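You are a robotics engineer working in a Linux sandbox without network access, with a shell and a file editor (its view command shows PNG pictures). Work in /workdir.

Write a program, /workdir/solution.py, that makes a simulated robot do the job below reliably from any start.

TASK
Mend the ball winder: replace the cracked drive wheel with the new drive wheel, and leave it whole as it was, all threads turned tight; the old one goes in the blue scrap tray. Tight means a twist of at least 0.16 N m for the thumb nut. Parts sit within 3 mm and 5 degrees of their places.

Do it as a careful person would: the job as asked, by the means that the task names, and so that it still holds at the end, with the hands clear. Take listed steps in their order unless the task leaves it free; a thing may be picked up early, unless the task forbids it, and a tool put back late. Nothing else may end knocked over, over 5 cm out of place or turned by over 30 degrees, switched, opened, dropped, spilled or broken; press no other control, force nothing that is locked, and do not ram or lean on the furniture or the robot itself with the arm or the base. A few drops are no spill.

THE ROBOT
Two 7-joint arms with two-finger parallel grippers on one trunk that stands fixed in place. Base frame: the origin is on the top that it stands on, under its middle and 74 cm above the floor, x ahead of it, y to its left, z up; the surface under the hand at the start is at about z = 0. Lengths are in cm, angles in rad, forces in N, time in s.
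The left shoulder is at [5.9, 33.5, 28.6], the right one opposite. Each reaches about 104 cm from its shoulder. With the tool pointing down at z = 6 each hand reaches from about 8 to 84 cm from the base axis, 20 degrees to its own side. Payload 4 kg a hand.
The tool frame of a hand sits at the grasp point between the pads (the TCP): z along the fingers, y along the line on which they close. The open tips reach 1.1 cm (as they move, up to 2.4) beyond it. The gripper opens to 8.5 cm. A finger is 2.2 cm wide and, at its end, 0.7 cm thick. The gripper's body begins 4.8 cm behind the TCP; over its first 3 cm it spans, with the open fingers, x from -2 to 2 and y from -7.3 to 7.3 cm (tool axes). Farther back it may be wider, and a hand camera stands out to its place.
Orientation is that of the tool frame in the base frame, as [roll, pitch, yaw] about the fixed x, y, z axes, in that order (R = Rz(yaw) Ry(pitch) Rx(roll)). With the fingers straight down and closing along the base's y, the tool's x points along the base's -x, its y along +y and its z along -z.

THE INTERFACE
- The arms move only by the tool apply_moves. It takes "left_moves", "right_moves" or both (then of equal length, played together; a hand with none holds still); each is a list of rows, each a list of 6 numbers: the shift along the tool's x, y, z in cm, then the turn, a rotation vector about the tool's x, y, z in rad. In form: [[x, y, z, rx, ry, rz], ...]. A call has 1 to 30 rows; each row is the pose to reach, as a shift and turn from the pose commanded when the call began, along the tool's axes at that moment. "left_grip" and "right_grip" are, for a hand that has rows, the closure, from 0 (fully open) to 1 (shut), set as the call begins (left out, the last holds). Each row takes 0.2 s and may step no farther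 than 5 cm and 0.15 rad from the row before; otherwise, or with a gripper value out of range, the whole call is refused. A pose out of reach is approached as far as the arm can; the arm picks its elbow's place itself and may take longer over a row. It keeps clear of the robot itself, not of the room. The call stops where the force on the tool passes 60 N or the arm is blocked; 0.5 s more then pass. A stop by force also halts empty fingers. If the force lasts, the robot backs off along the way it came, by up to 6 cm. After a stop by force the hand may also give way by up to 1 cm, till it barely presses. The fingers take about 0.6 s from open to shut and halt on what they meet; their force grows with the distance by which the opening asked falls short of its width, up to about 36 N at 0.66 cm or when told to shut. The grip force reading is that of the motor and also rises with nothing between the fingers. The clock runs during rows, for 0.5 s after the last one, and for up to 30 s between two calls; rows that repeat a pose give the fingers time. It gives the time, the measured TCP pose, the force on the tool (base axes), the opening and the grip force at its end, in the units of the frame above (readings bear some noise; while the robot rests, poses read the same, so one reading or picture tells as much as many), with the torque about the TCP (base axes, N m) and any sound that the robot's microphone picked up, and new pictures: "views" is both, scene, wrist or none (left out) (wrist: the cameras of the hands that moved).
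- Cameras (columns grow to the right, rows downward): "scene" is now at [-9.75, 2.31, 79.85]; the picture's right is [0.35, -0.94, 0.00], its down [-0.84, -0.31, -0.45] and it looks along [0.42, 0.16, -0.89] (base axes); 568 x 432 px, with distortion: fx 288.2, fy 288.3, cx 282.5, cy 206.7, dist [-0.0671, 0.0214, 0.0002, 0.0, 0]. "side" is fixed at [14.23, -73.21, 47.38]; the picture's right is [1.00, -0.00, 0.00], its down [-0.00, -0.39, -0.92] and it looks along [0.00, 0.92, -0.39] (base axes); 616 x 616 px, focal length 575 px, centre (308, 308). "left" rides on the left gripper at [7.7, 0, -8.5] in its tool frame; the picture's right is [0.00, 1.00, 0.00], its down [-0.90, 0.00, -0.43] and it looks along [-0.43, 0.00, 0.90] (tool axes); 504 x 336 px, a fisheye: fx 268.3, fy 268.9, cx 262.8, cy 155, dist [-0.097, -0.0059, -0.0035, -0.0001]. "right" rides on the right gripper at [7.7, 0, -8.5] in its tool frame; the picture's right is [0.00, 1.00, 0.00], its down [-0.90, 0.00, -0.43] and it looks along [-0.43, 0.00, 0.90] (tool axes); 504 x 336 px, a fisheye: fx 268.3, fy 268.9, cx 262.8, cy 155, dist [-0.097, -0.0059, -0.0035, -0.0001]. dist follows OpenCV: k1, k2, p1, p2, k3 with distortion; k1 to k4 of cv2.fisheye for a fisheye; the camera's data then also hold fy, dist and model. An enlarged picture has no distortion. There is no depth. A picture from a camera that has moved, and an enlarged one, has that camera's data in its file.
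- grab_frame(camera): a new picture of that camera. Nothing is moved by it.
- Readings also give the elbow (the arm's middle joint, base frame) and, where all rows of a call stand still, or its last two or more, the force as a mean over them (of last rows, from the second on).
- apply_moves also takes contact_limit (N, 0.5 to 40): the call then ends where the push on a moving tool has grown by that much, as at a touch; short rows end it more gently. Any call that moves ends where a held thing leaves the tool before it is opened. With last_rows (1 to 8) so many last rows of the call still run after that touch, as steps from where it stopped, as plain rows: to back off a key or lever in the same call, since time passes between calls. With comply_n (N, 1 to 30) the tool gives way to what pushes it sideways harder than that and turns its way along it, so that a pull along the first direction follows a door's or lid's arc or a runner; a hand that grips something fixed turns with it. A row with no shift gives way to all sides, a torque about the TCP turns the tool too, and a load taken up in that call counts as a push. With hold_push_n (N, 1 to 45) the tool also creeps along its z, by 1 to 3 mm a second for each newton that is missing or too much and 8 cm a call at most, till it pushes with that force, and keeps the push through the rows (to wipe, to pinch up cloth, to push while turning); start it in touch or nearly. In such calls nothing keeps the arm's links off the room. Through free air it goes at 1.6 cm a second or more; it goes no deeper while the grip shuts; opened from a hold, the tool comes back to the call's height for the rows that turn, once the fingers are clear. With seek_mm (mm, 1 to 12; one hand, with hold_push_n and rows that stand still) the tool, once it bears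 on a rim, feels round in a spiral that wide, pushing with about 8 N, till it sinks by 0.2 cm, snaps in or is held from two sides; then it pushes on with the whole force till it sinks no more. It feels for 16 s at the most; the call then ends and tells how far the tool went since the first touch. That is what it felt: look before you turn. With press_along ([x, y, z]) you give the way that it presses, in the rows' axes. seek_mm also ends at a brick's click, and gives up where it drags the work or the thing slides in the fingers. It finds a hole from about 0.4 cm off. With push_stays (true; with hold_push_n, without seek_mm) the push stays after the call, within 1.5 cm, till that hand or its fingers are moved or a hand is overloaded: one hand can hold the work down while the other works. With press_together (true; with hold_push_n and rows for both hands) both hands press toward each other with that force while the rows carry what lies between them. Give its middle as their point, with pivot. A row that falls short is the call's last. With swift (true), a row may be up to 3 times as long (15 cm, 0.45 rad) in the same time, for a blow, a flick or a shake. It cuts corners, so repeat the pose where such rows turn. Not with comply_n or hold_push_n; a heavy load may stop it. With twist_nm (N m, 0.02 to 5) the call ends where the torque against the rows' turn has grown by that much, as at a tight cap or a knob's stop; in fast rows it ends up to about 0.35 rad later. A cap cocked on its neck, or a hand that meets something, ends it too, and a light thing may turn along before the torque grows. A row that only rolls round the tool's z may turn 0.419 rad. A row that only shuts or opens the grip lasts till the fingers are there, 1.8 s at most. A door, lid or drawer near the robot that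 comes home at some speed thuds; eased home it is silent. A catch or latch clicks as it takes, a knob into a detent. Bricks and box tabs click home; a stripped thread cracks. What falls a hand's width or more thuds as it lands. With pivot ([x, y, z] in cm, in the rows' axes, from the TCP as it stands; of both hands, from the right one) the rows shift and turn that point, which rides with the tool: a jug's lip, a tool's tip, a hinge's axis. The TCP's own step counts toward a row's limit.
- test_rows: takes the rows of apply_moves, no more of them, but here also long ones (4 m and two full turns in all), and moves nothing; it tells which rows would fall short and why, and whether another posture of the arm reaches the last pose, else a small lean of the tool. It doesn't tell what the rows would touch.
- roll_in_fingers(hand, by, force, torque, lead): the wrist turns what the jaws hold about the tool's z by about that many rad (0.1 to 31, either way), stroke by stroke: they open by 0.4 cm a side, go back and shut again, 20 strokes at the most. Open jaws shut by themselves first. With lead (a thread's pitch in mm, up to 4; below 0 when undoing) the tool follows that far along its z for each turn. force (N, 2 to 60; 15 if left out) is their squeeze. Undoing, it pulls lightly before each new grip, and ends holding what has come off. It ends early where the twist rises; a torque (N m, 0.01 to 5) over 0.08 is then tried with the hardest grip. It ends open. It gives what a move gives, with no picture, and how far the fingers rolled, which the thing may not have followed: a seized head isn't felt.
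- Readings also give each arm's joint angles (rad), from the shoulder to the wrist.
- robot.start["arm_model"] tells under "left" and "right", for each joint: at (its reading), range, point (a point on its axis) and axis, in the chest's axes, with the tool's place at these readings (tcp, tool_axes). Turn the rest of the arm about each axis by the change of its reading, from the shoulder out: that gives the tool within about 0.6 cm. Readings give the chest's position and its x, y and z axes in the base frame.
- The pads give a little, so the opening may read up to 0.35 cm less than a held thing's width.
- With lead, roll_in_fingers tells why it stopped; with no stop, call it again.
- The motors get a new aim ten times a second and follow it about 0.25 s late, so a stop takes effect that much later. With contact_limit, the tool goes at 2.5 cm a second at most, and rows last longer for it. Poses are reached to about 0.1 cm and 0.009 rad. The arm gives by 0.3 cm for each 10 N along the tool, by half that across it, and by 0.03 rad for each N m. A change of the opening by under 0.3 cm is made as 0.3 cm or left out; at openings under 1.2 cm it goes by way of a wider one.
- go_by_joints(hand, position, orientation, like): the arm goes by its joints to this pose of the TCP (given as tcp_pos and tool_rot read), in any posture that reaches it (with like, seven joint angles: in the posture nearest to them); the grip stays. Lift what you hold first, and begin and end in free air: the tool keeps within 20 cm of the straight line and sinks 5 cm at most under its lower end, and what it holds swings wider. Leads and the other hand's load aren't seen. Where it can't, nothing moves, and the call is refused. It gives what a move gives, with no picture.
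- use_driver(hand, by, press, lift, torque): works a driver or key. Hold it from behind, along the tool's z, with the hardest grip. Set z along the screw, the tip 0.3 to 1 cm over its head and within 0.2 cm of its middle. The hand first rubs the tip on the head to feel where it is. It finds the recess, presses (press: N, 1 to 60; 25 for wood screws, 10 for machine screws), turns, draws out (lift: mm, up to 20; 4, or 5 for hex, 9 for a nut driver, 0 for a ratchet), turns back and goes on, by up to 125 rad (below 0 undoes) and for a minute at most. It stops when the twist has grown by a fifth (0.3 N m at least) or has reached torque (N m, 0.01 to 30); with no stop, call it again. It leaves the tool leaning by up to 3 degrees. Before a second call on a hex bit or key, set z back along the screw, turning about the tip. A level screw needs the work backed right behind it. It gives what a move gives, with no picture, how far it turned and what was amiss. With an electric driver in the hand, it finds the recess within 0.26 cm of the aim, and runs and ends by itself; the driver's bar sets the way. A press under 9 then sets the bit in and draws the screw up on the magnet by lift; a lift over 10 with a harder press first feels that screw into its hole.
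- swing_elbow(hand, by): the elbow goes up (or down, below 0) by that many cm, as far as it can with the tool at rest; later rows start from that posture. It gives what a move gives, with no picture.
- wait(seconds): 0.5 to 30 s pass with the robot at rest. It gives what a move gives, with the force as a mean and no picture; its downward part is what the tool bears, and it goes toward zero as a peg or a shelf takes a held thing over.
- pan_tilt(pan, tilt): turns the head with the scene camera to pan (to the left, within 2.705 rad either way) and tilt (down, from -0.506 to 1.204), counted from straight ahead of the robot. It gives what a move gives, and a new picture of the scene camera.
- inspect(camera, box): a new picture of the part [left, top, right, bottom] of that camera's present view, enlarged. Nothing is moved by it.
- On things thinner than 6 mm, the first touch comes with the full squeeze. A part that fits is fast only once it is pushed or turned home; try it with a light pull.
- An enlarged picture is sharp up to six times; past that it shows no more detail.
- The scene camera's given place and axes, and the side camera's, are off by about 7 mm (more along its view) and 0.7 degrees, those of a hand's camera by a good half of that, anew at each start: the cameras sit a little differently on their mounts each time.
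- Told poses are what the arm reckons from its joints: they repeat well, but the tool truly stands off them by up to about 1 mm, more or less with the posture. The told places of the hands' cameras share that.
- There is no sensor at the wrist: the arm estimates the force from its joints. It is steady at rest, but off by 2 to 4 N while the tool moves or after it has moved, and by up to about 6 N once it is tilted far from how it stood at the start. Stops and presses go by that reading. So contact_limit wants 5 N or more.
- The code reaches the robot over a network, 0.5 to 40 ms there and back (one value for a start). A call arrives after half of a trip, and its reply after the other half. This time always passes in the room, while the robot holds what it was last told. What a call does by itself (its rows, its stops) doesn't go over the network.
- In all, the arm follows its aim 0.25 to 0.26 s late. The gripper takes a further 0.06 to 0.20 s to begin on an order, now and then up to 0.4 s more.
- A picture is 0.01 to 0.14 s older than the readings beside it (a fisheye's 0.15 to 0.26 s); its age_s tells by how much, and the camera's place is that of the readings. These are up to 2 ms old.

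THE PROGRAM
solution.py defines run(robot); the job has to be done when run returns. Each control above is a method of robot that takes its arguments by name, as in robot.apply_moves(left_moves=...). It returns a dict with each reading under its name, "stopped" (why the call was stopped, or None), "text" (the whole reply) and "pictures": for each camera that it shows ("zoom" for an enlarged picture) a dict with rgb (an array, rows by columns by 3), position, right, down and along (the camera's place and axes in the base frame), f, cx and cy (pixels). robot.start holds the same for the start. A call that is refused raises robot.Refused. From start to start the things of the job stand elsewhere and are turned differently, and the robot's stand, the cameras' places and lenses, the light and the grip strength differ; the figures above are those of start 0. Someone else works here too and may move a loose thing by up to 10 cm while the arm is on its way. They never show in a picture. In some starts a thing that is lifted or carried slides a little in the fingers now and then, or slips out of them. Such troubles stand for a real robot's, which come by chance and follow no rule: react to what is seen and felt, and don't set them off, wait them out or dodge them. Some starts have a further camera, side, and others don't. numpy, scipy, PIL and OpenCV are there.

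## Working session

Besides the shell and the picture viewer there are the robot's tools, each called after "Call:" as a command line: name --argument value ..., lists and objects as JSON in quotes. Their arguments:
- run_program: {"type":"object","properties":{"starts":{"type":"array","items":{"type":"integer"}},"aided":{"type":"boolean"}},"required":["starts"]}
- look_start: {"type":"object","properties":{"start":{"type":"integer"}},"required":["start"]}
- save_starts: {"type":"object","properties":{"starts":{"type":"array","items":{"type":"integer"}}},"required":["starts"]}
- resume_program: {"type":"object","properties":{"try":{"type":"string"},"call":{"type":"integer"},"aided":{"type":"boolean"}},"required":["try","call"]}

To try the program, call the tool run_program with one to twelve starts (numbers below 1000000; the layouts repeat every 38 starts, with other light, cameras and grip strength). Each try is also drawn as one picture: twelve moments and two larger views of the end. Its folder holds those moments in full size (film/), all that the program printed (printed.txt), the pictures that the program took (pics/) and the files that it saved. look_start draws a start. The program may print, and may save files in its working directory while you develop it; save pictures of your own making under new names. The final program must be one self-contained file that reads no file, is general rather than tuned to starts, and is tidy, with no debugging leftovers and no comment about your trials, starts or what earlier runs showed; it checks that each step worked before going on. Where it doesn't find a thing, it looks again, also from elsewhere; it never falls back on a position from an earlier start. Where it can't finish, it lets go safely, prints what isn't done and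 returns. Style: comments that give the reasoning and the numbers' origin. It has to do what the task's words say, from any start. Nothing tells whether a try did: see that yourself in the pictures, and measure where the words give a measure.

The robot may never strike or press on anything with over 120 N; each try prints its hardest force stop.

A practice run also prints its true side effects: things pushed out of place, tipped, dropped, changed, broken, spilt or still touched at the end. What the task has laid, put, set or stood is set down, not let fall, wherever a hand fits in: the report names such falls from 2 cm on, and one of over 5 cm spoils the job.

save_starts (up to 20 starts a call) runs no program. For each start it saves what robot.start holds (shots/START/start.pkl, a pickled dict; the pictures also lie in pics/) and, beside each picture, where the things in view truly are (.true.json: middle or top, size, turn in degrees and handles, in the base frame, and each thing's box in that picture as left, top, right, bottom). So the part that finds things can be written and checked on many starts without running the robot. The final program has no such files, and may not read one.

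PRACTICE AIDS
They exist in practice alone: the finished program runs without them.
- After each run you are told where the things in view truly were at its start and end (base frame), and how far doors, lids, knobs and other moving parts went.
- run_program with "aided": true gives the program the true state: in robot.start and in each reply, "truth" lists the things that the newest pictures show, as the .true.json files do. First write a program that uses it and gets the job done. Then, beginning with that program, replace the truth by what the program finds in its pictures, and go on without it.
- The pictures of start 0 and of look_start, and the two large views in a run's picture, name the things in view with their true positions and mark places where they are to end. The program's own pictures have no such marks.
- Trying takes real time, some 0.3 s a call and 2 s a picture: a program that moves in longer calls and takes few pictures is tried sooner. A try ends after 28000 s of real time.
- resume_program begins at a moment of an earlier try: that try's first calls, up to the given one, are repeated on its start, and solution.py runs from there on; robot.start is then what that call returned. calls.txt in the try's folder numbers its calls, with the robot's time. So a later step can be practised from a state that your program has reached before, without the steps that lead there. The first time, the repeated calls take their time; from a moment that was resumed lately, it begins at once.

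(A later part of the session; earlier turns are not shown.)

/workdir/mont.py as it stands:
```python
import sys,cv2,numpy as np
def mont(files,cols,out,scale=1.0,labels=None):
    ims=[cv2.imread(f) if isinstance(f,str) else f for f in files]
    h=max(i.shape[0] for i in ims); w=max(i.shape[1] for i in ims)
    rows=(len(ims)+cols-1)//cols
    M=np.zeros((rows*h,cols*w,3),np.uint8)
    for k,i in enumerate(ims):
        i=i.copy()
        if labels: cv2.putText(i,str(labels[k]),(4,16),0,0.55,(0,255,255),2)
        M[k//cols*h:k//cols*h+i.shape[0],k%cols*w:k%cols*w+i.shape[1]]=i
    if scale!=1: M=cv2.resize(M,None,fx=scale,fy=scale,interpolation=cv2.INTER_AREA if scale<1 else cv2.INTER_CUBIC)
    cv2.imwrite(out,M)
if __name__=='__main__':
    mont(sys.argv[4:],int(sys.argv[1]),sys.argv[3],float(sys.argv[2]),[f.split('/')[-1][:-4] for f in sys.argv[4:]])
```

```bash
cd /workdir && head -c 29000 src/f_job.py
```

```text
# -------------------------------------------------------------------------------------------------
# The job
# -------------------------------------------------------------------------------------------------

OVER_AXLE = 10.4  # for the foot of a carried part: clear of the axle and of the crank's handle at 9.0
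HOVER = 6.2       # from this high over a grip the hand's camera has the part in the middle of its view
OPENING = 2.0     # how much wider than a part the fingers open
STROKE = 4.4      # rad: one turn of the wrist at the nut, well within its stops
TOUCH = 7.0       # N: just over the 2 to 4 N by which the force reading wanders in a move
TIGHT = 0.16      # N m, as the task asks


class Grip:
    """A way to take a part: the tool's pose in the part's frame, the width between the pads, the
    poses to which the part may go in it, and how much this way is disliked."""

    def __init__(self, pose, width, goals, cost, spare=OPENING):
        self.pose, self.width, self.goals, self.cost, self.opening = pose, width, goals, cost, width + spare


def upright_grips(part, goals, leans=None):
    """The pads' middle lies over the bore, with the lowest corner of their 2.2 cm wide tips at the
    part's holding height. A hand leans only where it has to: near its own shoulder, or at the end of
    its reach; and little on the flat nut and collar."""
    for lean in leans or ([0, 0.15, -0.15] if part.radius < 2 else np.arange(-4, 5) * 0.11):
        for heading in np.arange(0, 2 * np.pi - 0.01, min(part.period, np.pi) or np.pi / 12):
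            pad = tool_pose((0, 0, part.hold + 0.65 * np.cos(lean) + 1.1 * abs(np.sin(lean))), heading, lean)
            yield Grip(pad @ pose_of((0, 0, 0.65 - fingertip(part.width))), part.width, goals, 8 * abs(lean))


def stray_grips(part, place, parking):
    """Grips on a small part that lies in any way. They turn it toward upright: the hand takes it
    leaning one way and leaves it leaning the other, by up to the 0.77 rad that its camera allows.
    That stands a nut from its head on its rim, and a part left past its balance topples upright.
    Where there is no room for that, the part is only moved to where there is."""
    across, flat = {NUT: (((0, 0, 0.85), NUT.width), ((0, 0, 0.7), 1.4)),  # each a point, and the width there
                    COLLAR: (((0, 0, 0.45), COLLAR.width), ((0, 0, 0.45), 0.9)),
                    CRANK: (((5.79, 0, 3.1), 1.96), ((2.4, 0, 0.7), 1.4))}[part]
    tilt, axis = tilt_of(place), np.arctan2(place[1, 2], place[0, 2])
    moves = [(0, 0, 9), (0.3, 0, 10), (0.55, 0, 11)]  # each a lean, the part's turn and a cost
    if 0.8 < tilt < 2.4:
        options = [(across, bearing, way) for way in [(0.55, 1.2, 0), (0.3, 1.0, 1), (0, 0.77, 3)]
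                   for bearing in ([axis, axis + np.pi] if part is COLLAR else [axis])]  # its faces are alike
        options += [(flat if i % 2 else across, axis + i * np.pi / 2, way) for i in range(4) for way in moves]
    else:
        options = [(across, i * np.pi / 12, way) for i in range(24) for way in [(0.73, 1.5, 0)] * int(tilt > 2.4) + moves]
    for (pivot, width), bearing, (lean, turn, cost) in options:
        frame = upright(*moved(place, pivot), bearing)
        height = frame[2, 3] - part.lowest(place) - 0.15  # over the pads' lowest corner
        depth = np.clip((height - 1.1 * np.sin(lean)) / np.cos(lean), 0.2, 0.5)
        shift = np.clip(1.1 - (height - depth * np.cos(lean)) / np.sin(lean), 0, 0.9) if lean else 0
        left = pose_of(turn=(0, -turn, 0)) @ inverse(frame) @ place
        corners = moved(pose_of(turn=(0, lean - turn, 0)), [(side - shift, 0, -depth) for side in (1.1, -1.1)])
        goals = parking @ raised(left, -min(part.lowest(left), corners[:, 2].min() - 0.2))
        for heading in (0, np.pi):
            tool = frame @ pose_of(turn=(0, lean, 0)) @ tool_pose((-shift, 0, fingertip(width) - depth), heading)
            yield Grip(inverse(place) @ tool, width, goals, cost, spare=1.2)


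class Job:
    def __init__(self, robot):
        self.link = Link(robot)
        self.head = Camera(self.link, "scene")
        self.hands = [Hand(self.link, "left"), Hand(self.link, "right")]
        self.bench = Bench()
        for camera in (self.head, *self.hands):
            self.bench.room.carve(camera.picture(camera.lens))
        self.crank_yaw = None  # how the crank stood on the winder
        self.last_held = None  # where a part was last let go or lost
        self.steps = [(self.survey, WINDER),  # what is still to do
                      (self.take_off, NUT), (self.take_off, COLLAR), (self.take_off, CRANK), (self.scrap, OLD_WHEEL),
                      (self.put_on, NEW_WHEEL), (self.put_on, CRANK), (self.put_on, COLLAR), (self.put_on, NUT),
                      (self.turn_back, CRANK), (self.tighten, NUT), (self.check, OLD_WHEEL)]

    # Getting about

    def travel(self, hand, goal, gap=None):
        """Takes the first free way that the robot confirms. Close to the other arm, a hand may have
        to step aside before it can rise."""
        space, balls = self.bench.space(), hand.balls(max(hand.gap, gap or 0), hand.load, hand.hold)
        for aside in [None, (0, 4 * hand.outward), (4, 0), (-4, 0), (0, -4 * hand.outward)]:
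            start = upright(*aside) @ hand.pose if aside else hand.pose
            poses = hand.route(start, goal, hand.winding(), space, balls, 3.0 if hand.load else 4.5)
            if poses is None or aside and space.clearance(start[None], balls)[0] < 0.5:
                continue
            poses = np.vstack([[start], poses]) if aside else poses
            if hand.can_follow(poses):
                hand.follow(poses, gap)
                hand.rest()
                return
        raise Trouble(f"the {hand.name} hand has no free way")

    def stand_by(self, hand):
        """Takes a hand out of the way: high up and outward, but over the mat, so short of any wall."""
        if not hand.waiting:
            aside = np.clip(self.bench.room.mat_ends(hand.outward) - 15 - abs(hand.shoulder[1]), 0, 26)
            bearing = hand.outward * np.arcsin(aside / 32)
            self.travel(hand, tool_pose(hand.shoulder + (32 * np.cos(bearing), 32 * np.sin(bearing), 9), bearing))
            hand.waiting = True

    def other(self, hand):
        return self.hands[hand is self.hands[0]]

    # Finding things

    def viewpoints(self):
        """Cameras to search with: first as they stand, then from other places."""
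        yield from sorted([self.head, *self.hands], key=lambda camera: getattr(camera, "waiting", False))
        for hand in self.hands:
            if not hand.load:
                self.stand_by(hand)
        for pan in (0.6, -0.6, 0.0):
            self.link("pan_tilt", pan=pan, tilt=1.15)
            yield self.head
        self.free_hands()
        for hand in self.hands:
            self.stand_by(self.other(hand))
            for x, y in ((38, 33), (36, 12), (26, 0)):
                heading = np.arctan2(hand.outward * y - hand.shoulder[1], x - hand.shoulder[0])
                with suppress(Trouble):
                    self.travel(hand, tool_pose((x, hand.outward * y, 33), heading))
                yield hand

    def search(self, shape, near=np.eye(4), radius=75):
        """Looks for a thing in whole pictures, and checks each likely place in a close-up: wool and
        the leaflet's drawings can look alike from afar."""
        for camera in self.viewpoints():
            picture = camera.overview()
            for score, pose in self.bench.candidates(picture, shape, near, radius, 3):
                if score > 0.7 and self.bench.look(camera, shape, pose, 2.0):
                    self.bench.room.explain(shape, self.bench.places[shape])
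                    return
        raise Impasse(f"I can't find the {shape.name}")

    def survey(self, winder):
        """Maps the free space, calibrates the hands' cameras and finds the things of the job."""
        for hand in sorted(self.hands, key=lambda hand: -hand.outward * hand.pose[1, 3]):  # the outer one first
            self.stand_by(hand)
            if not (hand.calibrate() or hand.calibrate()):
                raise Impasse(f"the {hand.name} camera doesn't show its fingers")
            hand.waiting = True
        for camera in (self.head, *self.hands):
            self.bench.room.carve(camera.overview())
        self.bench.stack = {part: upright(z=part.seat) for part in (OLD_WHEEL, CRANK, COLLAR, NUT)}
        for shape in (winder, TRAY, NEW_WHEEL):
            self.search(shape)

    def locate(self, hand, shape):
        """Checks from close by where a thing is. Gives the picture if it is still within 3 cm of
        where it was; if not, somebody has moved it, and it is looked for."""
        before = self.bench.places[shape]
        picture = self.bench.look(hand, shape)
        if picture is None and not isinstance(shape, Part):
            picture = self.bench.look(hand, shape, radius=11)
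        if picture is None:
            self.last_held = before
            self.find(shape) if isinstance(shape, Part) else self.search(shape)
            return None
        if shape is WINDER and not hand.load:  # a part in the fingers hides the axle
            self.bench.note_turns(picture)
        return picture if apart(before, self.bench.places[shape]) < 3 else None

    # Choosing a grip

    def ranked(self, part, place, grips):
        """Each grip with each hand that can do it and its best goal, best first. If need be the fingers
        go down closer to a thing than their rough model allows: that way is guarded by touch."""
        grips, ways = [grip for grip in grips if len(grip.goals)], []
        if not grips:
            return ways
        here, there = self.bench.space_at(part, place), self.bench.space_at(part, grips[0].goals[0])
        load = None if self.bench.over_axle(grips[0].goals[0]) else part  # the axle has room for its parts
        for grip in grips:
            for hand in self.hands:
                start = place @ grip.pose
                cost = hand.strain(start[None], here, hand.balls(grip.opening), least_gap=-0.5)
                cost = cost + hand.strain(grip.goals @ grip.pose, there, hand.balls(grip.opening, load, inverse(grip.pose)))
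                cost += grip.cost + 0.7 * hand.waiting + 0.03 * apart(grip.goals, place) + 0.1 * abs(hand.twist(start))
                ways.append((cost.min(), hand, grip, grip.goals[cost.argmin()]))
        return [way[1:] for way in sorted(ways, key=lambda way: way[0]) if np.isfinite(way[0])]

    def choose(self, part, place, grips):
        """The best way that the robot confirms from end to end, as (hand, grip, goal), or None."""
        space = self.bench.space(but=[part])
        for hand, grip, goal in self.ranked(part, place, grips)[:24]:
            self.stand_by(self.other(hand))
            start, end = place @ grip.pose, goal @ grip.pose
            over_end = raised(end, OVER_AXLE - goal[2, 3] if self.bench.over_axle(goal) else 3)
            reach = hand.route(hand.pose, raised(start, HOVER), hand.winding(), space, hand.balls(grip.opening), 4)
            carry = hand.route(start, over_end, hand.twist(start), space, hand.balls(grip.width, part, inverse(grip.pose)), 4)
            if reach is not None and carry is not None and hand.can_follow(reach, [start], carry, [end]):
                say('CHOSE', hand.name, part.name, 'lean', round(np.pi - tilt_of(start), 2), round(np.pi - tilt_of(end), 2), 'twist', hand.twist(start).round(2), hand.twist(end).round(2), 'slack', hand.slack(start).round(1), hand.slack(end).round(1), P(goal))
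                return hand, grip, goal
        return None

    # Taking and leaving

    def take(self, part, goals, leans=None):
        """Grips an upright part so that it can go to one of the goals. Gives the hand, or None if
        there is no such grip."""
        bench = self.bench
        for _ in range(5):
            expected = bench.place_of(part)
            way = self.choose(part, expected, upright_grips(part, goals, leans))
            if way is None:
                return None
            hand, grip, _ = way
            self.travel(hand, raised(expected @ grip.pose, HOVER), grip.opening)
            if not self.locate(hand, WINDER if part in bench.stack else part):
                continue
            place = bench.place_of(part)
            turned = wrap(yaw_of(place) - yaw_of(expected), part.period) if part.period else 0
            place = upright(*place[:3, 3], yaw_of(expected) + turned)
            if abs(turned) < 0.1 and apart(place, expected) < 1:
                self.grasp(hand, part, place, grip)
                return hand
        raise Trouble(f"the {part.name} doesn't stay where I see it")

    def grasp(self, hand, part, place, grip):
        goal = place @ grip.pose
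        hand.go(raised(goal, HOVER - 1))
        if not hand.rise(goal[2, 3] - hand.pose[2, 3], 0.5, contact_limit=TOUCH):
            raise Trouble(f"the fingers have touched something over the {part.name}")
        hand.go(goal)
        hand.set_gap(0)
        say('gap', hand.gap)
        if abs(hand.gap - grip.width) > 0.4:
            raise Trouble(f"the fingers have missed the {part.name}")
        # The pads draw the part to the middle between them, and square it.
        miss = inverse(hand.pose) @ goal
        hand.carry(part, pose_of(miss[:3, 3] * [1, 0, 1], turn_of(miss) * [0, 1, 0]) @ inverse(grip.pose), grip.width)

    def lift(self, hand):
        """Draws the gripped part straight up, off the axle if it sits there."""
        start = hand.pose
        height = max(OVER_AXLE - hand.held[2, 3], 1.5) if self.bench.over_axle(hand.held) else 1.5
        if not hand.rise(height, 0.5, contact_limit=15):
            part = hand.load
            hand.go(start)
            self.let_go(hand)
            raise Trouble(f"the {part.name} doesn't come free")
        self.bench.remove(hand.load)

    def aim(self, hand, goals):
        """Of these poses for the part in the fingers, the one that suits the arm best."""
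        if len(goals):
            poses = goals @ inverse(hand.hold)
            balls = hand.balls(hand.width + OPENING, None if self.bench.over_axle(goals[0]) else hand.load, hand.hold)
            cost = hand.strain(poses, self.bench.space_at(hand.load, goals[0]), balls)
            cost += 0.03 * apart(goals, hand.held) + 0.1 * np.abs(hand.twist(poses) - hand.winding())
            if np.isfinite(cost).any():
                return goals[cost.argmin()]
        raise Trouble(f"the {hand.name} hand can't bring the {hand.load.name} there")

    def bring(self, hand, goals, height, onto=None):
        """Carries the part in the fingers till its foot is `height` over one of the goals, and
        gives that goal. With `onto`, the goals are poses on that thing, which is checked from there."""
        for _ in range(4):
            base = self.bench.places[onto] if onto else np.eye(4)
            goal = self.aim(hand, base @ goals)
            self.travel(hand, raised(goal, height) @ inverse(hand.hold))
            hand.check_hold()
            if onto is None:
                return goal
            if self.locate(hand, onto):
                seen = self.bench.places[onto]
                if onto is TRAY:  # its four sides look alike
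                    seen = upright(*seen[:3, 3], yaw_of(base))
                return seen @ inverse(base) @ goal
            if not hand.load:  # it was set down for the search
                break
        raise Trouble(f"the {onto.name} doesn't stay where I see it")

    def let_go(self, hand):
        """Opens the fingers and draws them straight up. Gives the pose in which the part was left."""
        self.last_held = hand.held
        hand.carry(None)
        hand.set_gap(hand.gap + OPENING)
        hand.rise(HOVER + 0.3, 1.5)
        hand.rest()
        return self.last_held

    def lower(self, hand, goal, height):
        """Lowers the part in the fingers from `height` over a goal, till it bears on what is there."""
        hand.go(raised(goal, height) @ inverse(hand.hold))
        hand.rise(goal[2, 3] - 0.15 - hand.held[2, 3], 0.2, contact_limit=TOUCH)
        say('down', P(hand.held), hand.read('force'))

    def set_down(self, hand, goals, onto=None):
        part = hand.load
        goal = self.bring(hand, goals, 5 if onto else 3, onto)
        self.lower(hand, goal, 2.4 if onto else 1.5)
        if hand.held[2, 3] > goal[2, 3] + 0.5:
            raise Trouble(f"something lies under the {part.name}")
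        left = self.let_go(hand)
        if not self.bench.look(hand, part, upright(*left[:2, 3], goal[2, 3], yaw_of(left)), 1.5):
            raise Trouble(f"the {part.name} doesn't lie where I left it")

    def fetch(self, part, goals, onto):
        """Lifts a part with a hand that can bring it to one of the goals. Where neither can do
        both, one hand first sets it down where both reach it; or, failing that, anywhere else."""
        for _ in range(4):
            between = None
            hand = self.take(part, self.bench.places[onto] @ goals)
            if hand is None:
                between = self.bench.parking(part, self.hands)
                hand = self.take(part, between)
            if hand is None:
                self.shift(part, self.bench.place_of(part))
                self.find(part)
                continue
            hand.note_hold()
            self.lift(hand)
            if between is None:
                return hand
            self.set_down(hand, between)
        raise Impasse(f"I can't reach the {part.name}")

    # The thumb nut

    def stroke(self, hand, by, step=0.41):
        """Takes a new grip on the nut and turns it by one sweep of the wrist, clockwise above 0,
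        following its thread. Tells whether it turned freely."""
        hand.carry(None)
        hand.set_gap(NUT.width + 1.1)
        hand.roll(hand.winding() - by / 2)
        hand.set_gap(0)
        if abs(hand.gap - NUT.width) > 0.4:
            raise Trouble("the fingers have missed the thumb nut")
        foot = hand.held[2, 3]
        sink = np.clip(by * PITCH / (2 * np.pi), min(foot - THREAD_START - 0.1, 0), max(foot - NUT.seat + 0.05, 0))
        free = hand.roll(by, sink, step, twist_nm=0.3 if by > 0 else 1.0)
        say('stroke', hand.gap, hand.read('force'), hand.read('ft_torque'), hand.read('tcp_pos'), round(hand.winding(), 2))
        return free

    def strokes_to(self, hand, height):
        return abs(hand.held[2, 3] - height) / PITCH * 2 * np.pi / STROKE

    def unscrew(self, hand):
        """Turns the nut off its thread. A lift of 5 mm tells when it is off: while the thread still
        holds, the winder's weight pulls back with about 15 N."""
        for _ in range(18):
            self.stroke(hand, -STROKE)
            if self.strokes_to(hand, THREAD_START + 0.1) < 1:
                pull = hand.read("force")[2]
                hand.rise(0.5, 0.15)
                say('pull', pull - hand.read("force")[2], hand.read('tcp_pos'))
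                if pull - hand.read("force")[2] < 6:
                    hand.carry(NUT, hand.hold, NUT.width)
                    return
                hand.rise(-0.5, 0.15)
        raise Trouble("the thumb nut doesn't come off its thread")

    def twist_borne(self, hand):
        """Turns a little further against the nut, and measures at rest how hard: the reading's
        offset changes with every move, so it is compared with that after the fingers open."""
        hand.set_gap(0)
        hand.roll(0.08)
        hand.rest()
        loaded = hand.read("ft_torque")[2]
        hand.set_gap(NUT.width + 1.1)
        hand.rest()
        say('tight', loaded - hand.read("ft_torque")[2])
        return loaded - hand.read("ft_torque")[2]

    def screw_down(self, hand):
        """Past its seat the nut resists by 1.35 N m a radian. The aim is well over what the task
        asks, as the reading is good to about 0.05 N m only; the pads slip before the thread strips."""
        for _ in range(24):
            near = self.strokes_to(hand, NUT.seat) < 2  # slowly from here on: a stop comes late
            if self.stroke(hand, STROKE, 0.15 if near else 0.41) and not near:
                continue
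            for _ in range(4):
                twist = self.twist_borne(hand)
                if twist > TIGHT + 0.12:
                    return
                if twist < 0.1:
                    break
        raise Trouble("the thumb nut doesn't get tight")

    # Putting a part on the axle

    def slide_on(self, hand, seat):
        """Lowers the part in the fingers along the axle. It has only about 0.5 mm of play, so it may
        catch on the axle's tip, its shoulder or the hub; then the hand feels for the way on."""
        hand.rise(seat - 0.1 - hand.held[2, 3], 0.25, contact_limit=TOUCH)
        say('on', P(hand.held), hand.read('force'))
        for _ in range(3):
            if hand.held[2, 3] < seat + 0.25:
                return
            down = [float(value) for value in -hand.pose[2, :3]]
            hand.move({f"{hand.name}_moves": [[0] * 6] * 5}, hold_push_n=8, seek_mm=3, press_along=down)
            say('sought', P(hand.held), hand.read('force'))
        if hand.held[2, 3] > seat + 0.25:
            raise Trouble(f"the {hand.load.name} doesn't slide down the axle")

    # Parts that have fallen

    def views_of(self, place, radius, lowest):
        """Pictures of what lies within `radius` of a place, from two sides, with the tool at least
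        `lowest` over the mat."""
        shifts = [(0, 0), (5, 0), (-5, 0), (0, 5), (0, -5), (12, 0), (-12, 0)]
        poses = np.array([tool_pose((*(place[:2, 3] + shift), lowest + up), heading, lean) for shift in shifts
                          for up in (0, 4, 8) for lean in (0, 0.3, -0.3) for heading in np.arange(12) * np.pi / 6])
        cost = 0.4 * apart(poses, place) + 0.25 * poses[:, 2, 3] + 30 * (1 + poses[:, 2, 2])
        space = self.bench.space()
        hand, cost = min(((hand, cost + hand.strain(poses, space, hand.balls(8.5)) + hand.waiting
                           + 0.1 * np.abs(hand.twist(poses) - hand.winding())) for hand in self.hands),
                         key=lambda option: np.sort(option[1])[:20].sum())
        self.stand_by(self.other(hand))
        pictures = []
        for _ in range(8):
            best = cost.argmin()
            if len(pictures) == 2 or not np.isfinite(cost[best]):
                break
            try:
                self.travel(hand, poses[best], 8.5)
            except Trouble:
                cost[best] = np.inf
                continue
            pictures += filter(None, [hand.close_up(np.r_[place[:2, 3], max(place[2, 3], 1.5)], radius)])
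            cost[np.linalg.norm(moved(poses, [hand.mount[:3, 3]])[:, 0] - hand.eye()[:3, 3], axis=1) < 11] = np.inf
        return pictures

    def guesses(self, part, near):
        """Places at which a lost part seems to lie: first around where it was last, then as far as
        it may roll, then anywhere. One that has landed on the axle's tip stands 13 cm high, so the
        fingers stay above that."""
        for i, offset in enumerate([(0, 0), *circle(22, corners=6)]):
            middle = upright(*(near[:2, 3] + offset))
            found = self.bench.fallen(self.views_of(middle, 16, 16), part, middle, 16)
            yield from [pose for _, _, pose in found[:2 if i else 5]]
        for camera in self.viewpoints():
            found = self.bench.candidates(camera.overview(), part, np.eye(4), 75, 3)
            yield from [pose for score, pose in found if score > 0.55]

    def examine(self, part, near):
        """The pose of a lost part, from close-ups of each likely place. The part itself has a merit
        of about 2, less if it leans on something; look-alikes such as the wheel's tyre reach 1.55.
        So a weaker fit is taken only where nothing better turns up."""
        tried, found = [], []
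        for guess in self.guesses(part, near):
            if len(tried) < 24 and all(apart(guess, other) > 1.5 for other in tried):
                tried.append(guess)
                top = moved(guess, np.vstack(part.corners))[:, 2].max()
                pictures = self.views_of(guess @ upright(x=2.5 * (part is CRANK)), min(part.radius, 5) + 2.5, top + 6)
                for merit, share, pose in self.bench.fallen(pictures, part, guess, 1 + part.radius / 2)[:1]:
                    if merit > 1.7 and share > 0.6:
                        return pose
                    found += [(merit + share, pose)] * (share > 0.5)
        if not found:
            raise Impasse(f"I can't find the {part.name}")
        return max(found, key=lambda result: result[0])[1]

    def shift(self, part, place):
        """Takes a part that lies badly, and leaves it on a free place of the mat, as upright as it can."""
        bench = self.bench
        bench.places[part] = self.last_held = place
        parking = np.vstack([bench.parking(part, [hand]) for hand in self.hands])
        bench.remove(part)
        grips = list(upright_grips(part, parking)) if tilt_of(place) < 0.8 else []
        grips += [] if part in (OLD_WHEEL, NEW_WHEEL) else stray_grips(part, place, parking)
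        way = self.choose(part, place, grips)
        if way is None:
            raise Impasse(f"the {part.name} lies where I can't grip it")
        hand, grip, goal = way
        self.travel(hand, raised(place @ grip.pose, HOVER), grip.opening)
        self.grasp(hand, part, place, grip)
        self.lift(hand)
        self.travel(hand, raised(goal, 3) @ inverse(hand.hold))
        self.lower(hand, goal, 1.5)
        self.let_go(hand)

    def find(self, part):
        """Finds a part that has fallen or been moved, and handles it till it stands upright on the mat."""
        self.bench.remove(part)
        for _ in range(7):
            place = self.examine(part, self.last_held)
            if tilt_of(place) < 0.06 and place[2, 3] < TRAY_FLOOR + 0.2:
                self.bench.places[part] = upright(*place[:2, 3], TRAY_FLOOR * (place[2, 3] > 0.2), yaw_of(place))
                return
            self.shift(part, place)
        raise Impasse(f"the {part.name} doesn't stay upright")

    def free_hands(self):
        """Sets down what a hand still holds, and takes the fingers up clear of everything."""
        for hand in self.hands:
            if hand.load:
                self.bench.remove(hand.load)
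                self.last_held = hand.held
                if hand.holds:
                    self.lift(hand)
                    lying = inverse(upright(*hand.held[:2, 3], hand.load.lowest(hand.held))) @ hand.held
                    goal = self.aim(hand, self.bench.parking(hand.load, [hand]) @ lying)
                    self.travel(hand, raised(goal, 3) @ inverse(hand.hold))
                    self.lower(hand, goal, 2.5)
                    self.let_go(hand)
                hand.carry(None)
            if not hand.waiting:
                hand.set_gap(max(hand.gap, 4.5))
                hand.rise(max(16 - hand.pose[2, 3], 0))

    # The steps. Each starts from the state that the bench is in, so it can be tried again.

    def take_off(self, part):
        if part not in self.bench.stack:
            return
        hand = self.take(part, np.vstack([self.bench.parking(part, [hand]) for hand in self.hands]), [0] * (part is NUT))
        if hand is None:
            raise Impasse(f"I can't reach the {part.name}")
        if self.crank_yaw is None:
            self.crank_yaw = yaw_of(self.bench.stack[CRANK])
        if part is NUT:
            self.unscrew(hand)
        hand.note_hold()
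        self.lift(hand)
        self.set_down(hand, self.bench.parking(part, [hand]))

    def scrap(self, part):
        goals = turns_of(upright(z=TRAY_FLOOR), 0)
        self.set_down(self.fetch(part, goals, TRAY), goals, TRAY)

    def put_on(self, part):
        bench = self.bench
        seat, yaw = THREAD_START if part is NUT else part.seat, self.crank_yaw
        if part is CRANK:  # its square hole has to meet the hub
            yaw += wrap(yaw_of(bench.stack[NEW_WHEEL]) - yaw, np.pi / 2)
        goals = turns_of(upright(z=seat, yaw=yaw), part.period)
        hand = self.fetch(part, goals, WINDER)
        goal = self.bring(hand, goals, OVER_AXLE - seat, WINDER)
        hand.go(raised(goal, AXLE_TOP + 0.5 - seat) @ inverse(hand.hold))
        say('goal', P(goal))
        self.slide_on(hand, seat)
        left = self.let_go(hand)
        bench.stack[part] = upright(z=seat, yaw=yaw_of(left) - yaw_of(bench.places[WINDER]))
        picture = self.locate(hand, WINDER)
        if picture is None or bench.seated(picture, part) is None:
            bench.remove(part)
            raise Trouble(f"the {part.name} doesn't sit on the axle")

    def turn_back(self, part):
        """Turns the crank to where it stood, if handling the other 
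```

```bash
cd /workdir && tail -c +29001 src/f_job.py; cat src/z_run.py; cat dbg.py; cat x_torture.py
```

```text
parts has turned it."""
        bench = self.bench
        if abs(wrap(yaw_of(bench.stack[part]) - self.crank_yaw)) > 0.06:
            goal = upright(z=part.seat, yaw=self.crank_yaw)
            hand = self.take(part, bench.places[WINDER] @ goal[None])
            if hand:
                hand.go(bench.places[WINDER] @ goal @ inverse(hand.hold))
                self.let_go(hand)
                self.locate(hand, WINDER)

    def tighten(self, part):
        if part not in self.bench.stack:
            self.put_on(part)
        hand = self.take(part, turns_of(self.bench.place_of(part), 0), [0])
        if hand is None:
            raise Impasse("I can't reach the thumb nut")
        self.screw_down(hand)
        self.let_go(hand)
        self.bench.stack[part] = upright(z=part.seat)
        if self.locate(hand, WINDER) is None or self.bench.stack[part][2, 3] > part.seat + 0.25:
            raise Trouble("the thumb nut has stuck short of its seat")

    def check(self, part):
        """Makes sure that the scrapped wheel still lies in the tray, as somebody may have moved it."""
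        if apart(self.bench.places[part], self.bench.places[TRAY]) < 2.5:
            self.last_held = self.bench.places[part]
            for camera in self.viewpoints():
                camera.overview()
                if self.bench.look(camera, part, radius=2.5):
                    return
            self.find(part)
        self.scrap(part)

    def attempt(self, step, thing):
        for again in range(6):
            try:
                if again:
                    self.free_hands()
                if step != self.survey and thing not in (*self.bench.places, *self.bench.stack):
                    self.find(thing)
                return step(thing)
            except Trouble as trouble:
                print(f"Trying again: {trouble}.")
                say(f"TROUBLE: {trouble}")
        raise Impasse("it went wrong six times")

    def mend(self):
        while self.steps:
            say('=====', self.steps[0][0].__name__, self.steps[0][1].name)
            self.attempt(*self.steps[0])
            del self.steps[0]

    def leave(self):
        """Leaves nothing in the fingers, and the hands clear. A part for which there is no way to
        a free place is set down on whatever lies under it."""
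        with suppress(Trouble, Impasse):
            self.free_hands()
        for hand in self.hands:
            with suppress(Trouble, Impasse):
                if hand.load:
                    hand.rise(-hand.load.lowest(hand.held), 0.5, contact_limit=TOUCH)
                    self.let_go(hand)
                self.stand_by(hand)


def run(robot):
    job = Job(robot)
    try:
        job.mend()
        print("The ball winder is mended.")
    except Exception as failure:  # whatever it is, the hands still have to let go
        say(traceback.format_exc())
        left = ", ".join(f"{step.__name__.replace('_', ' ')} the {thing.name}" for step, thing in job.steps)
        print(f"I had to stop: {failure}. Not done: {left}.")
    job.leave()


# ======== development only: record / replay ========
import pickle, time, os, json, traceback, sys
def _strip(r):
    r=dict(r); r['pictures']={k:dict(v,rgb=cv2.imencode('.png',np.ascontiguousarray(v['rgb']),[cv2.IMWRITE_PNG_COMPRESSION,1])[1]) for k,v in (r.get('pictures') or {}).items()}
    return r
class EndOfLog(BaseException): pass
class Tape:
    def __init__(s,robot,folder=None,upto=0):
        s.robot=robot; s.log=[]; s.n=0; s.upto=upto; s.folder=folder; s.t0=time.time(); s.real={}
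        s.Refused=robot.Refused if robot else type('Refused',(Exception,),{})
        if folder:
            s.old=pickle.load(open(folder+'/tape.pkl','rb')); s.start=s.dress(0)
        else: s.start=robot.start
        s.log.append(s.old[0] if folder else ('start',{},_strip(s.start),None))
        s.truth={}; s.note(s.start)
    def note(s,r):
        for t in r.get('truth') or []: s.truth[t['name']]=t
    def dress(s,i):
        r=dict(s.old[i][2]); r['pictures']={k:dict(v,rgb=cv2.imdecode(v['rgb'],1)) for k,v in r['pictures'].items()}
        return r
    def __getattr__(s,name):
        def call(**k):
            s.n+=1
            if s.n<=s.upto:
                if s.n>=len(s.old): raise EndOfLog('end')
                if s.old[s.n][0]!=name: raise EndOfLog(f'call {s.n}: {name} instead of {s.old[s.n][0]}')
                r=s.dress(s.n); s.log.append(s.old[s.n]); s.note(r); return r
            if s.robot is None: raise EndOfLog('end')
            if s.n>2500 or time.time()-s.t0>5000: raise EndOfLog('budget')
            t=time.time()
            try: r=getattr(s.robot,name)(**k)
            except s.Refused as e: s.n-=1; say('REFUSED',name,e); raise
            e=s.real.setdefault(name,[0,0.]); e[0]+=1; e[1]+=time.time()-t
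            s.log.append((name,k,_strip(r),None)); s.note(r)
            if r.get('stopped'): say(f'   {name} stopped: {r["stopped"][:150]}')
            if name=='test_rows' and 'short' in r['text']: say('  ',r['text'][:300])
            return r
        return call
TAPE=None
def P(p): return '(%.2f %.2f %.2f | %.1f tilt %.1f)'%(*p[:3,3],np.degrees(wrap(yaw_of(p))),np.degrees(tilt_of(p))) if p is not None else 'None'
def say(*a):
    if TAPE.robot is None: print(f'[{TAPE.n}]',*a)
    else:
        with open('log.txt','a') as f: print(f'[{TAPE.n}]',*a,file=f)
def D(a,b):
    d=inverse(a)@b; return '(%.2f %.2f %.2f | %.1f %.1f %.1f)'%(*d[:3,3],*np.degrees(turn_of(d)))
def trace(cls,name,show):
    if not hasattr(cls,name): return
    f=getattr(cls,name)
    def g(self,*a,**k):
        r=f(self,*a,**k); t=show(self,r,*a,**k)
        if t: say(name,t)
        return r
    setattr(cls,name,g)
TRUE={'ball winder':'ball winder base','scrap tray':'blue scrap tray','new wheel':'drive wheel','cracked wheel':'cracked drive wheel'}
def true_of(shape):
    t=TAPE.truth.get(TRUE.get(shape.name,shape.name))
    if not t: return ''
    c=np.array(t.get('centre',t.get('top')),float); y=np.radians(t['yaw']); o={'ball winder':5.8,'crank':-2.65}.get(shape.name,0)
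    return ' true (%.2f %.2f %.1f | %.0f %s)'%(c[0]+o*np.cos(y),c[1]+o*np.sin(y),c[2],t['yaw'],t.get('tilt',''))
trace(Bench,'match',lambda s,r,pic,shape,near,*a,**k: f'{shape.name} {P(r[0])} share {r[1]:.2f} col {pic.colour_score(shape.marks,r[0]):.2f} moved {apart(r[0],near):.2f}'+true_of(shape))
trace(Bench,'hub_turned',lambda s,r,*a: P(r))
trace(Hand,'calibrate',lambda s,r: f'{s.name} {r} {s.mount[:3,3].round(3)} {turn_of(s.mount).round(4)}')
_run=run
def run(robot):
    global TAPE
    TAPE=Tape(robot,*RESUME)
    try: (MAIN or _run)(TAPE)
    except EndOfLog as e: print('ended:',e)
    except Exception as e: say(traceback.format_exc()); print('EXC',repr(e))
    finally:
        if robot is not None: pickle.dump(TAPE.log,open('tape.pkl','wb')); pickle.dump(LOOKS,open('looks.pkl','wb'))
        print('calls',TAPE.n,'sim',[r[2]['time'] for r in TAPE.log if 'time' in r[2]][-1],'real',round(time.time()-TAPE.t0))
RESUME=(); MAIN=None
_match=Bench.match
def _rec(self,picture,shape,near,*a):
    r=_match(self,picture,shape,near,*a)
    if TAPE.robot is not None:
        t=TAPE.truth.get(TRUE.get(shape.name,shape.name))
        LOOKS.append(dict(n=TAPE.n,shape=shape.name,near=near,args=a,eye=picture.pose,result=r,truth=dict(TAPE.truth),
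            blinds=[(s.prisms,p) for s,p in picture.blinds],places={k.name:v for k,v in self.places.items()},stack={k.name:v for k,v in self.stack.items()}))
    return r
Bench.match=_rec; LOOKS=[]
FALLS=[]
_fallen=Bench.fallen
def _recf(self,pics,part,near,radius):
    r=_fallen(self,pics,part,near,radius)
    if TAPE.robot is not None:
        FALLS.append(dict(part=part.name,near=near,radius=radius,truth=TAPE.truth.get(TRUE.get(part.name,part.name)),result=r[:3],
            pics=[(_strip(dict(pictures={'a':p.data}))['pictures']['a'],p.pose,[(s.prisms,q) for s,q in p.blinds]) for p in pics],
            places={k.name:v for k,v in self.places.items()},stack={k.name:v for k,v in self.stack.items()},n=TAPE.n))
        pickle.dump(FALLS,open('drops.pkl','wb'))
    return r
Bench.fallen=_recf
# the real job, with parts dropped on purpose on their way
def MAIN(robot):
    rng=np.random.default_rng(int(abs(robot.start['pictures']['scene']['position'][0])*1e4)+SEED)
    j=Job(robot); b=j.bench; S={'step':0,'armed':False}
    plan=set(rng.choice(8,NDROPS,replace=False,p=np.array(WEIGHTS)/sum(WEIGHTS))); say('PLAN',plan)
    follow=Hand.follow
    def drop_follow(self,poses,gap=None):
        if S['armed'] and self.load and len(poses)>3:
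            S['armed']=False
            want=rng.choice([rng.uniform(0,3),rng.uniform(3,7),rng.uniform(7,20)])
            dense=np.vstack([self.path(a,c,self.twist(a),0.7) for a,c in zip([self.pose,*poses],poses)])
            i=int(np.argmin(np.abs(apart(dense,b.places[WINDER])-want)+1e-3*(dense[:,2,3]<12)))
            k=int(np.argmin(np.linalg.norm(poses[:,:3,3]-dense[i,:3,3],axis=1)))
            follow(self,np.vstack([poses[:max(k-1,0)],self.path(poses[k-2] if k>1 else self.pose,dense[i],self.twist(dense[i]),3)]))
            keep=self.load,self.hold,self.width; say('DROP',self.load.name,P(self.held),'%.1f from axle'%apart(self.held,b.places[WINDER])); self.carry(None)
            rest=poses[k+1:k+3]
            try: follow(self,self.path(self.pose,rest[-1],self.winding(),3)[:2] if len(rest) else self.pose[None],keep[2]+1.5)
            except Trouble: pass
            self.carry(keep[0],keep[1],99)
            raise Trouble('dropped '+keep[0].name)
        follow(self,poses,gap)
    Hand.follow=drop_follow
    moves=set(rng.choice(7,NMOVES,replace=False)); say('MOVES',moves)
    def corrupt(shape,lo,hi,turn):
        a=rng.uniform(0,6.28); r=rng.uniform(lo,hi); say('CORRUPT',shape.name,round(r,1))
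        b.places[shape]=upright(r*np.cos(a),r*np.sin(a))@b.places[shape]@upright(yaw=rng.uniform(-turn,turn))
    def arm(f,part):
        name=f.__name__
        def g(part):
            n={'take_off':{NUT:0,COLLAR:1,CRANK:2},'scrap':{OLD_WHEEL:3},'put_on':{NEW_WHEEL:4,CRANK:5,COLLAR:6,NUT:7}}.get(name,{}).get(part)
            if n in plan: plan.remove(n); S['armed']=True
            m={3:0,4:1,5:2,6:3,7:4,1:5}.get(n,6 if name=='check' else None)
            if m in moves:
                moves.remove(m)
                if m==0: corrupt(TRAY,2,10,0.3)
                elif m==5: corrupt(WINDER,1,5,0.15)
                else: corrupt(part,2,10,0.6)
            f(part)
        g.__name__=name
        return (f if name=='survey' else g),part
    j.steps=[arm(*s) for s in j.steps]
    try: j.mend(); print('DONE')
    except Exception as e: say(traceback.format_exc()); print('STOP',e)
    j.leave()
SEED=1; NDROPS=3; NMOVES=2; WEIGHTS=[3,2,2,1,1,2,2,3]
```

```bash
cd /workdir && ls runs | tail -40; grep -h "match scrap tray" runs/02[01]*/log.txt | awk '{for(i=1;i<=NF;i++) if($i=="share") print $(i+1), $(i+3), $(i+5)}' | sort -n | awk '{printf "%s | ", $0} END{print ""}'; cat t_high.py; cat t_rank.py; cat drops.py; cat off.py
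```

```text
018_start12
018_start13
018_start14
018_start2
018_start4
018_start7
018_start8
018_start9
019_start38
019_start39
019_start41
019_start42
019_start46
019_start47
019_start48
019_start49
019_start50
019_start53
019_start54
019_start55
020_start14
020_start15
020_start16
020_start17
020_start18
020_start19
020_start40
020_start43
021_start76
021_start77
021_start79
021_start81
021_start83
021_start85
021_start87
021_start90
021_start91
021_start92
021_start94
021_start95
0.14 0.26 2.06 | 0.18 0.88 2.06 | 0.19 0.76 0.92 | 0.21 0.85 0.81 | 0.21 0.87 0.87 | 0.22 0.36 1.87 | 0.24 0.88 0.87 | 0.29 0.87 1.09 | 0.30 0.46 0.00 | 0.30 0.46 2.94 | 0.35 0.86 0.15 | 0.35 0.89 0.41 | 0.36 0.65 0.97 | 0.36 0.86 0.16 | 0.36 0.89 1.59 | 0.37 0.66 0.95 | 0.41 0.94 0.18 | 0.44 0.88 0.15 | 0.47 0.73 0.73 | 0.51 0.58 0.00 | 0.51 0.58 0.20 | 0.52 0.87 0.46 | 0.53 0.64 0.00 | 0.53 0.64 2.47 | 0.54 0.88 0.21 | 0.60 0.82 1.29 | 0.60 0.93 0.34 | 0.63 1.00 0.44 | 0.70 0.61 7.07 | 0.74 0.77 5.34 | 0.76 1.00 0.67 | 0.77 1.00 0.29 | 0.77 1.00 0.41 | 0.78 0.86 0.82 | 0.79 0.87 1.18 | 0.81 0.98 0.48 | 0.82 0.89 1.39 | 0.83 0.89 0.95 | 0.83 0.93 1.00 | 0.93 0.74 2.49 | 0.95 0.72 1.55 | 0.95 0.81 1.25 | 0.95 0.84 0.79 | 0.96 0.51 7.65 | 0.96 0.63 0.86 | 0.96 0.76 1.45 | 0.96 0.84 0.56 | 0.96 0.87 0.17 | 0.97 0.76 0.58 | 0.97 0.77 1.28 | 0.97 0.85 2.17 | 0.97 0.88 0.67 | 0.97 0.88 0.71 | 0.97 0.98 0.62 | 0.97 1.00 0.44 | 0.97 1.00 0.78 | 0.97 1.00 0.84 | 0.98 1.00 0.89 | 
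exec(open('/workdir/off.py').read())
for f in sorted(glob.glob(f'runs/{sys.argv[1]}_start*/tape.pkl')):
    run=f.split('/')[1]; T=tape(run); out=[]; prev=T[0][2]; cur=None
    for i,(n,k,r,_) in enumerate(T):
        if n=='apply_moves':
            h='left' if 'left_moves' in k else 'right'
            if prev[h+'_finger_force']>10 and prev[h+'_finger_gap']>1.3:
                p=pose_of(prev[h+'_tcp_pos'],Rotation.from_euler('xyz',prev[h+'_tool_rot']).as_rotvec())
                pts=moved(p,np.array(k[h+'_moves'])[:,:3])
                if np.linalg.norm(pts[-1,:2]-p[:2,3])>3:
                    w={1.8:'w',3.2:'K',2.9:'n',2.8:'n',3.0:'n'}.get(round(prev[h+'_finger_gap'],1),'c')
                    out.append(f'{w}{pts[:,2].max()-2.3-1.4*(w=="w"):.0f}')
        if 'left_tcp_pos' in r: prev=r
    print(run,' '.join(out))
exec(open('/workdir/drops.py').read())
def P(p): return '(%.1f %.1f %.1f | %.0f tilt %.0f)'%(*p[:3,3],np.degrees(np.arctan2(p[1,0],p[0,0])),np.degrees(tilt_of(p)))
class R: start=None
import time
for d in drops(sys.argv[1]):
    if len(sys.argv)>2 and d['id'] not in sys.argv[2:]: continue
    if sys.argv[1]=='019': d['result']=[[pickle.load(open('/tmp/fallen.pkl','rb'))[d['id']]]]
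    elif not d['result'] or d['radius']>10: continue
    run=f"{sys.argv[1]}_start{d['id'].split('.')[0]}"; T=tape(run)
    r=dict(T[0][2]); r['pictures']={k:dict(v,rgb=cv2.imdecode(v['rgb'],1)) for k,v in r['pictures'].items()}; R.start=r
    j=Job(R); j.bench=b=bench_of(d); b.room.height[:]=0; b.room.height[b.room.cells[...,0]<-6]=27; part=BY[d['part']]
    place=[x for x in d['result'][0] if np.ndim(x)==2][0]
    b.places[part]=place; parking=np.vstack([b.parking(part,[h]) for h in j.hands]); b.remove(part)
    t0=time.time()
    grips=list(upright_grips(part,parking)) if tilt_of(place)<0.8 else []
    grips+=[] if part in (OLD_WHEEL,NEW_WHEEL) else stray_grips(part,place,parking)
    W=j.ranked(part,place,grips)
    print(d['id'],part.name,P(place),len(grips),len(W),[(h.name,round(float(g.cost),1),g.width,round(float(np.pi-tilt_of(place@g.pose)),2),round(np.degrees(tilt_of(goal)))) for h,g,goal in W[:1]],round(time.time()-t0,1))
exec(open('/workdir/off.py').read())
BY={s.name:s for s in (WINDER,TRAY,NUT,COLLAR,CRANK,OLD_WHEEL,NEW_WHEEL)}
def drops(pat='019'):
    out=[]
    for f in sorted(glob.glob(f'/workdir/runs/{pat}_start*/drops.pkl')):
        for i,d in enumerate(pickle.load(open(f,'rb'))):
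            d['id']=f.split('/')[-2][4:].replace('start','')+'.'+str(i); out.append(d)
    return out
def pics_of(d):
    return [Picture(dict(p,rgb=cv2.imdecode(p['rgb'],1)),pose,[(Shape(prisms=pr),q) for pr,q in bl]) for p,pose,bl in d['pics']]
def bench_of(d):
    b=Bench(); b.places={BY[k]:v for k,v in d['places'].items()}; b.stack={BY[k]:v for k,v in d['stack'].items()}; return b
# offline helpers
import glob
exec(''.join(open(f).read() for f in sorted(glob.glob('src/[a-z]_*.py'))))
import pickle,json,sys
from mont import mont
def tape(run): return pickle.load(open(f'runs/{run}/tape.pkl','rb'))
def data(run,T,i,k=None):
    r=T[i][2]; d=r['pictures'][k or list(r['pictures'])[0]]; return dict(d,rgb=cv2.imdecode(d['rgb'],1))
def reading(T,i):
    while 'left_tcp_pos' not in T[i][2]: i-=1
    return T[i][2]
def tool(T,i,h):
    r=reading(T,i); return pose_of(r[h+'_tcp_pos'],Rotation.from_euler('xyz',r[h+'_tool_rot']).as_rotvec())
def draw(pic,things,k=1.0,others=()):
    im=cv2.resize(pic.data['rgb'][:,:,::-1].copy(),None,fx=k,fy=k,interpolation=cv2.INTER_CUBIC)
    for s,p in things:
        Pn=moved(p,s.edges[:,:3]); v=pic.sees(Pn,[*things,*others])
        for u in (pic.project(Pn[v])+0.5)*k-0.5: cv2.circle(im,(int(u[0]*16),int(u[1]*16)),18,(255,0,255),-1,cv2.LINE_AA,4)
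    return im
```

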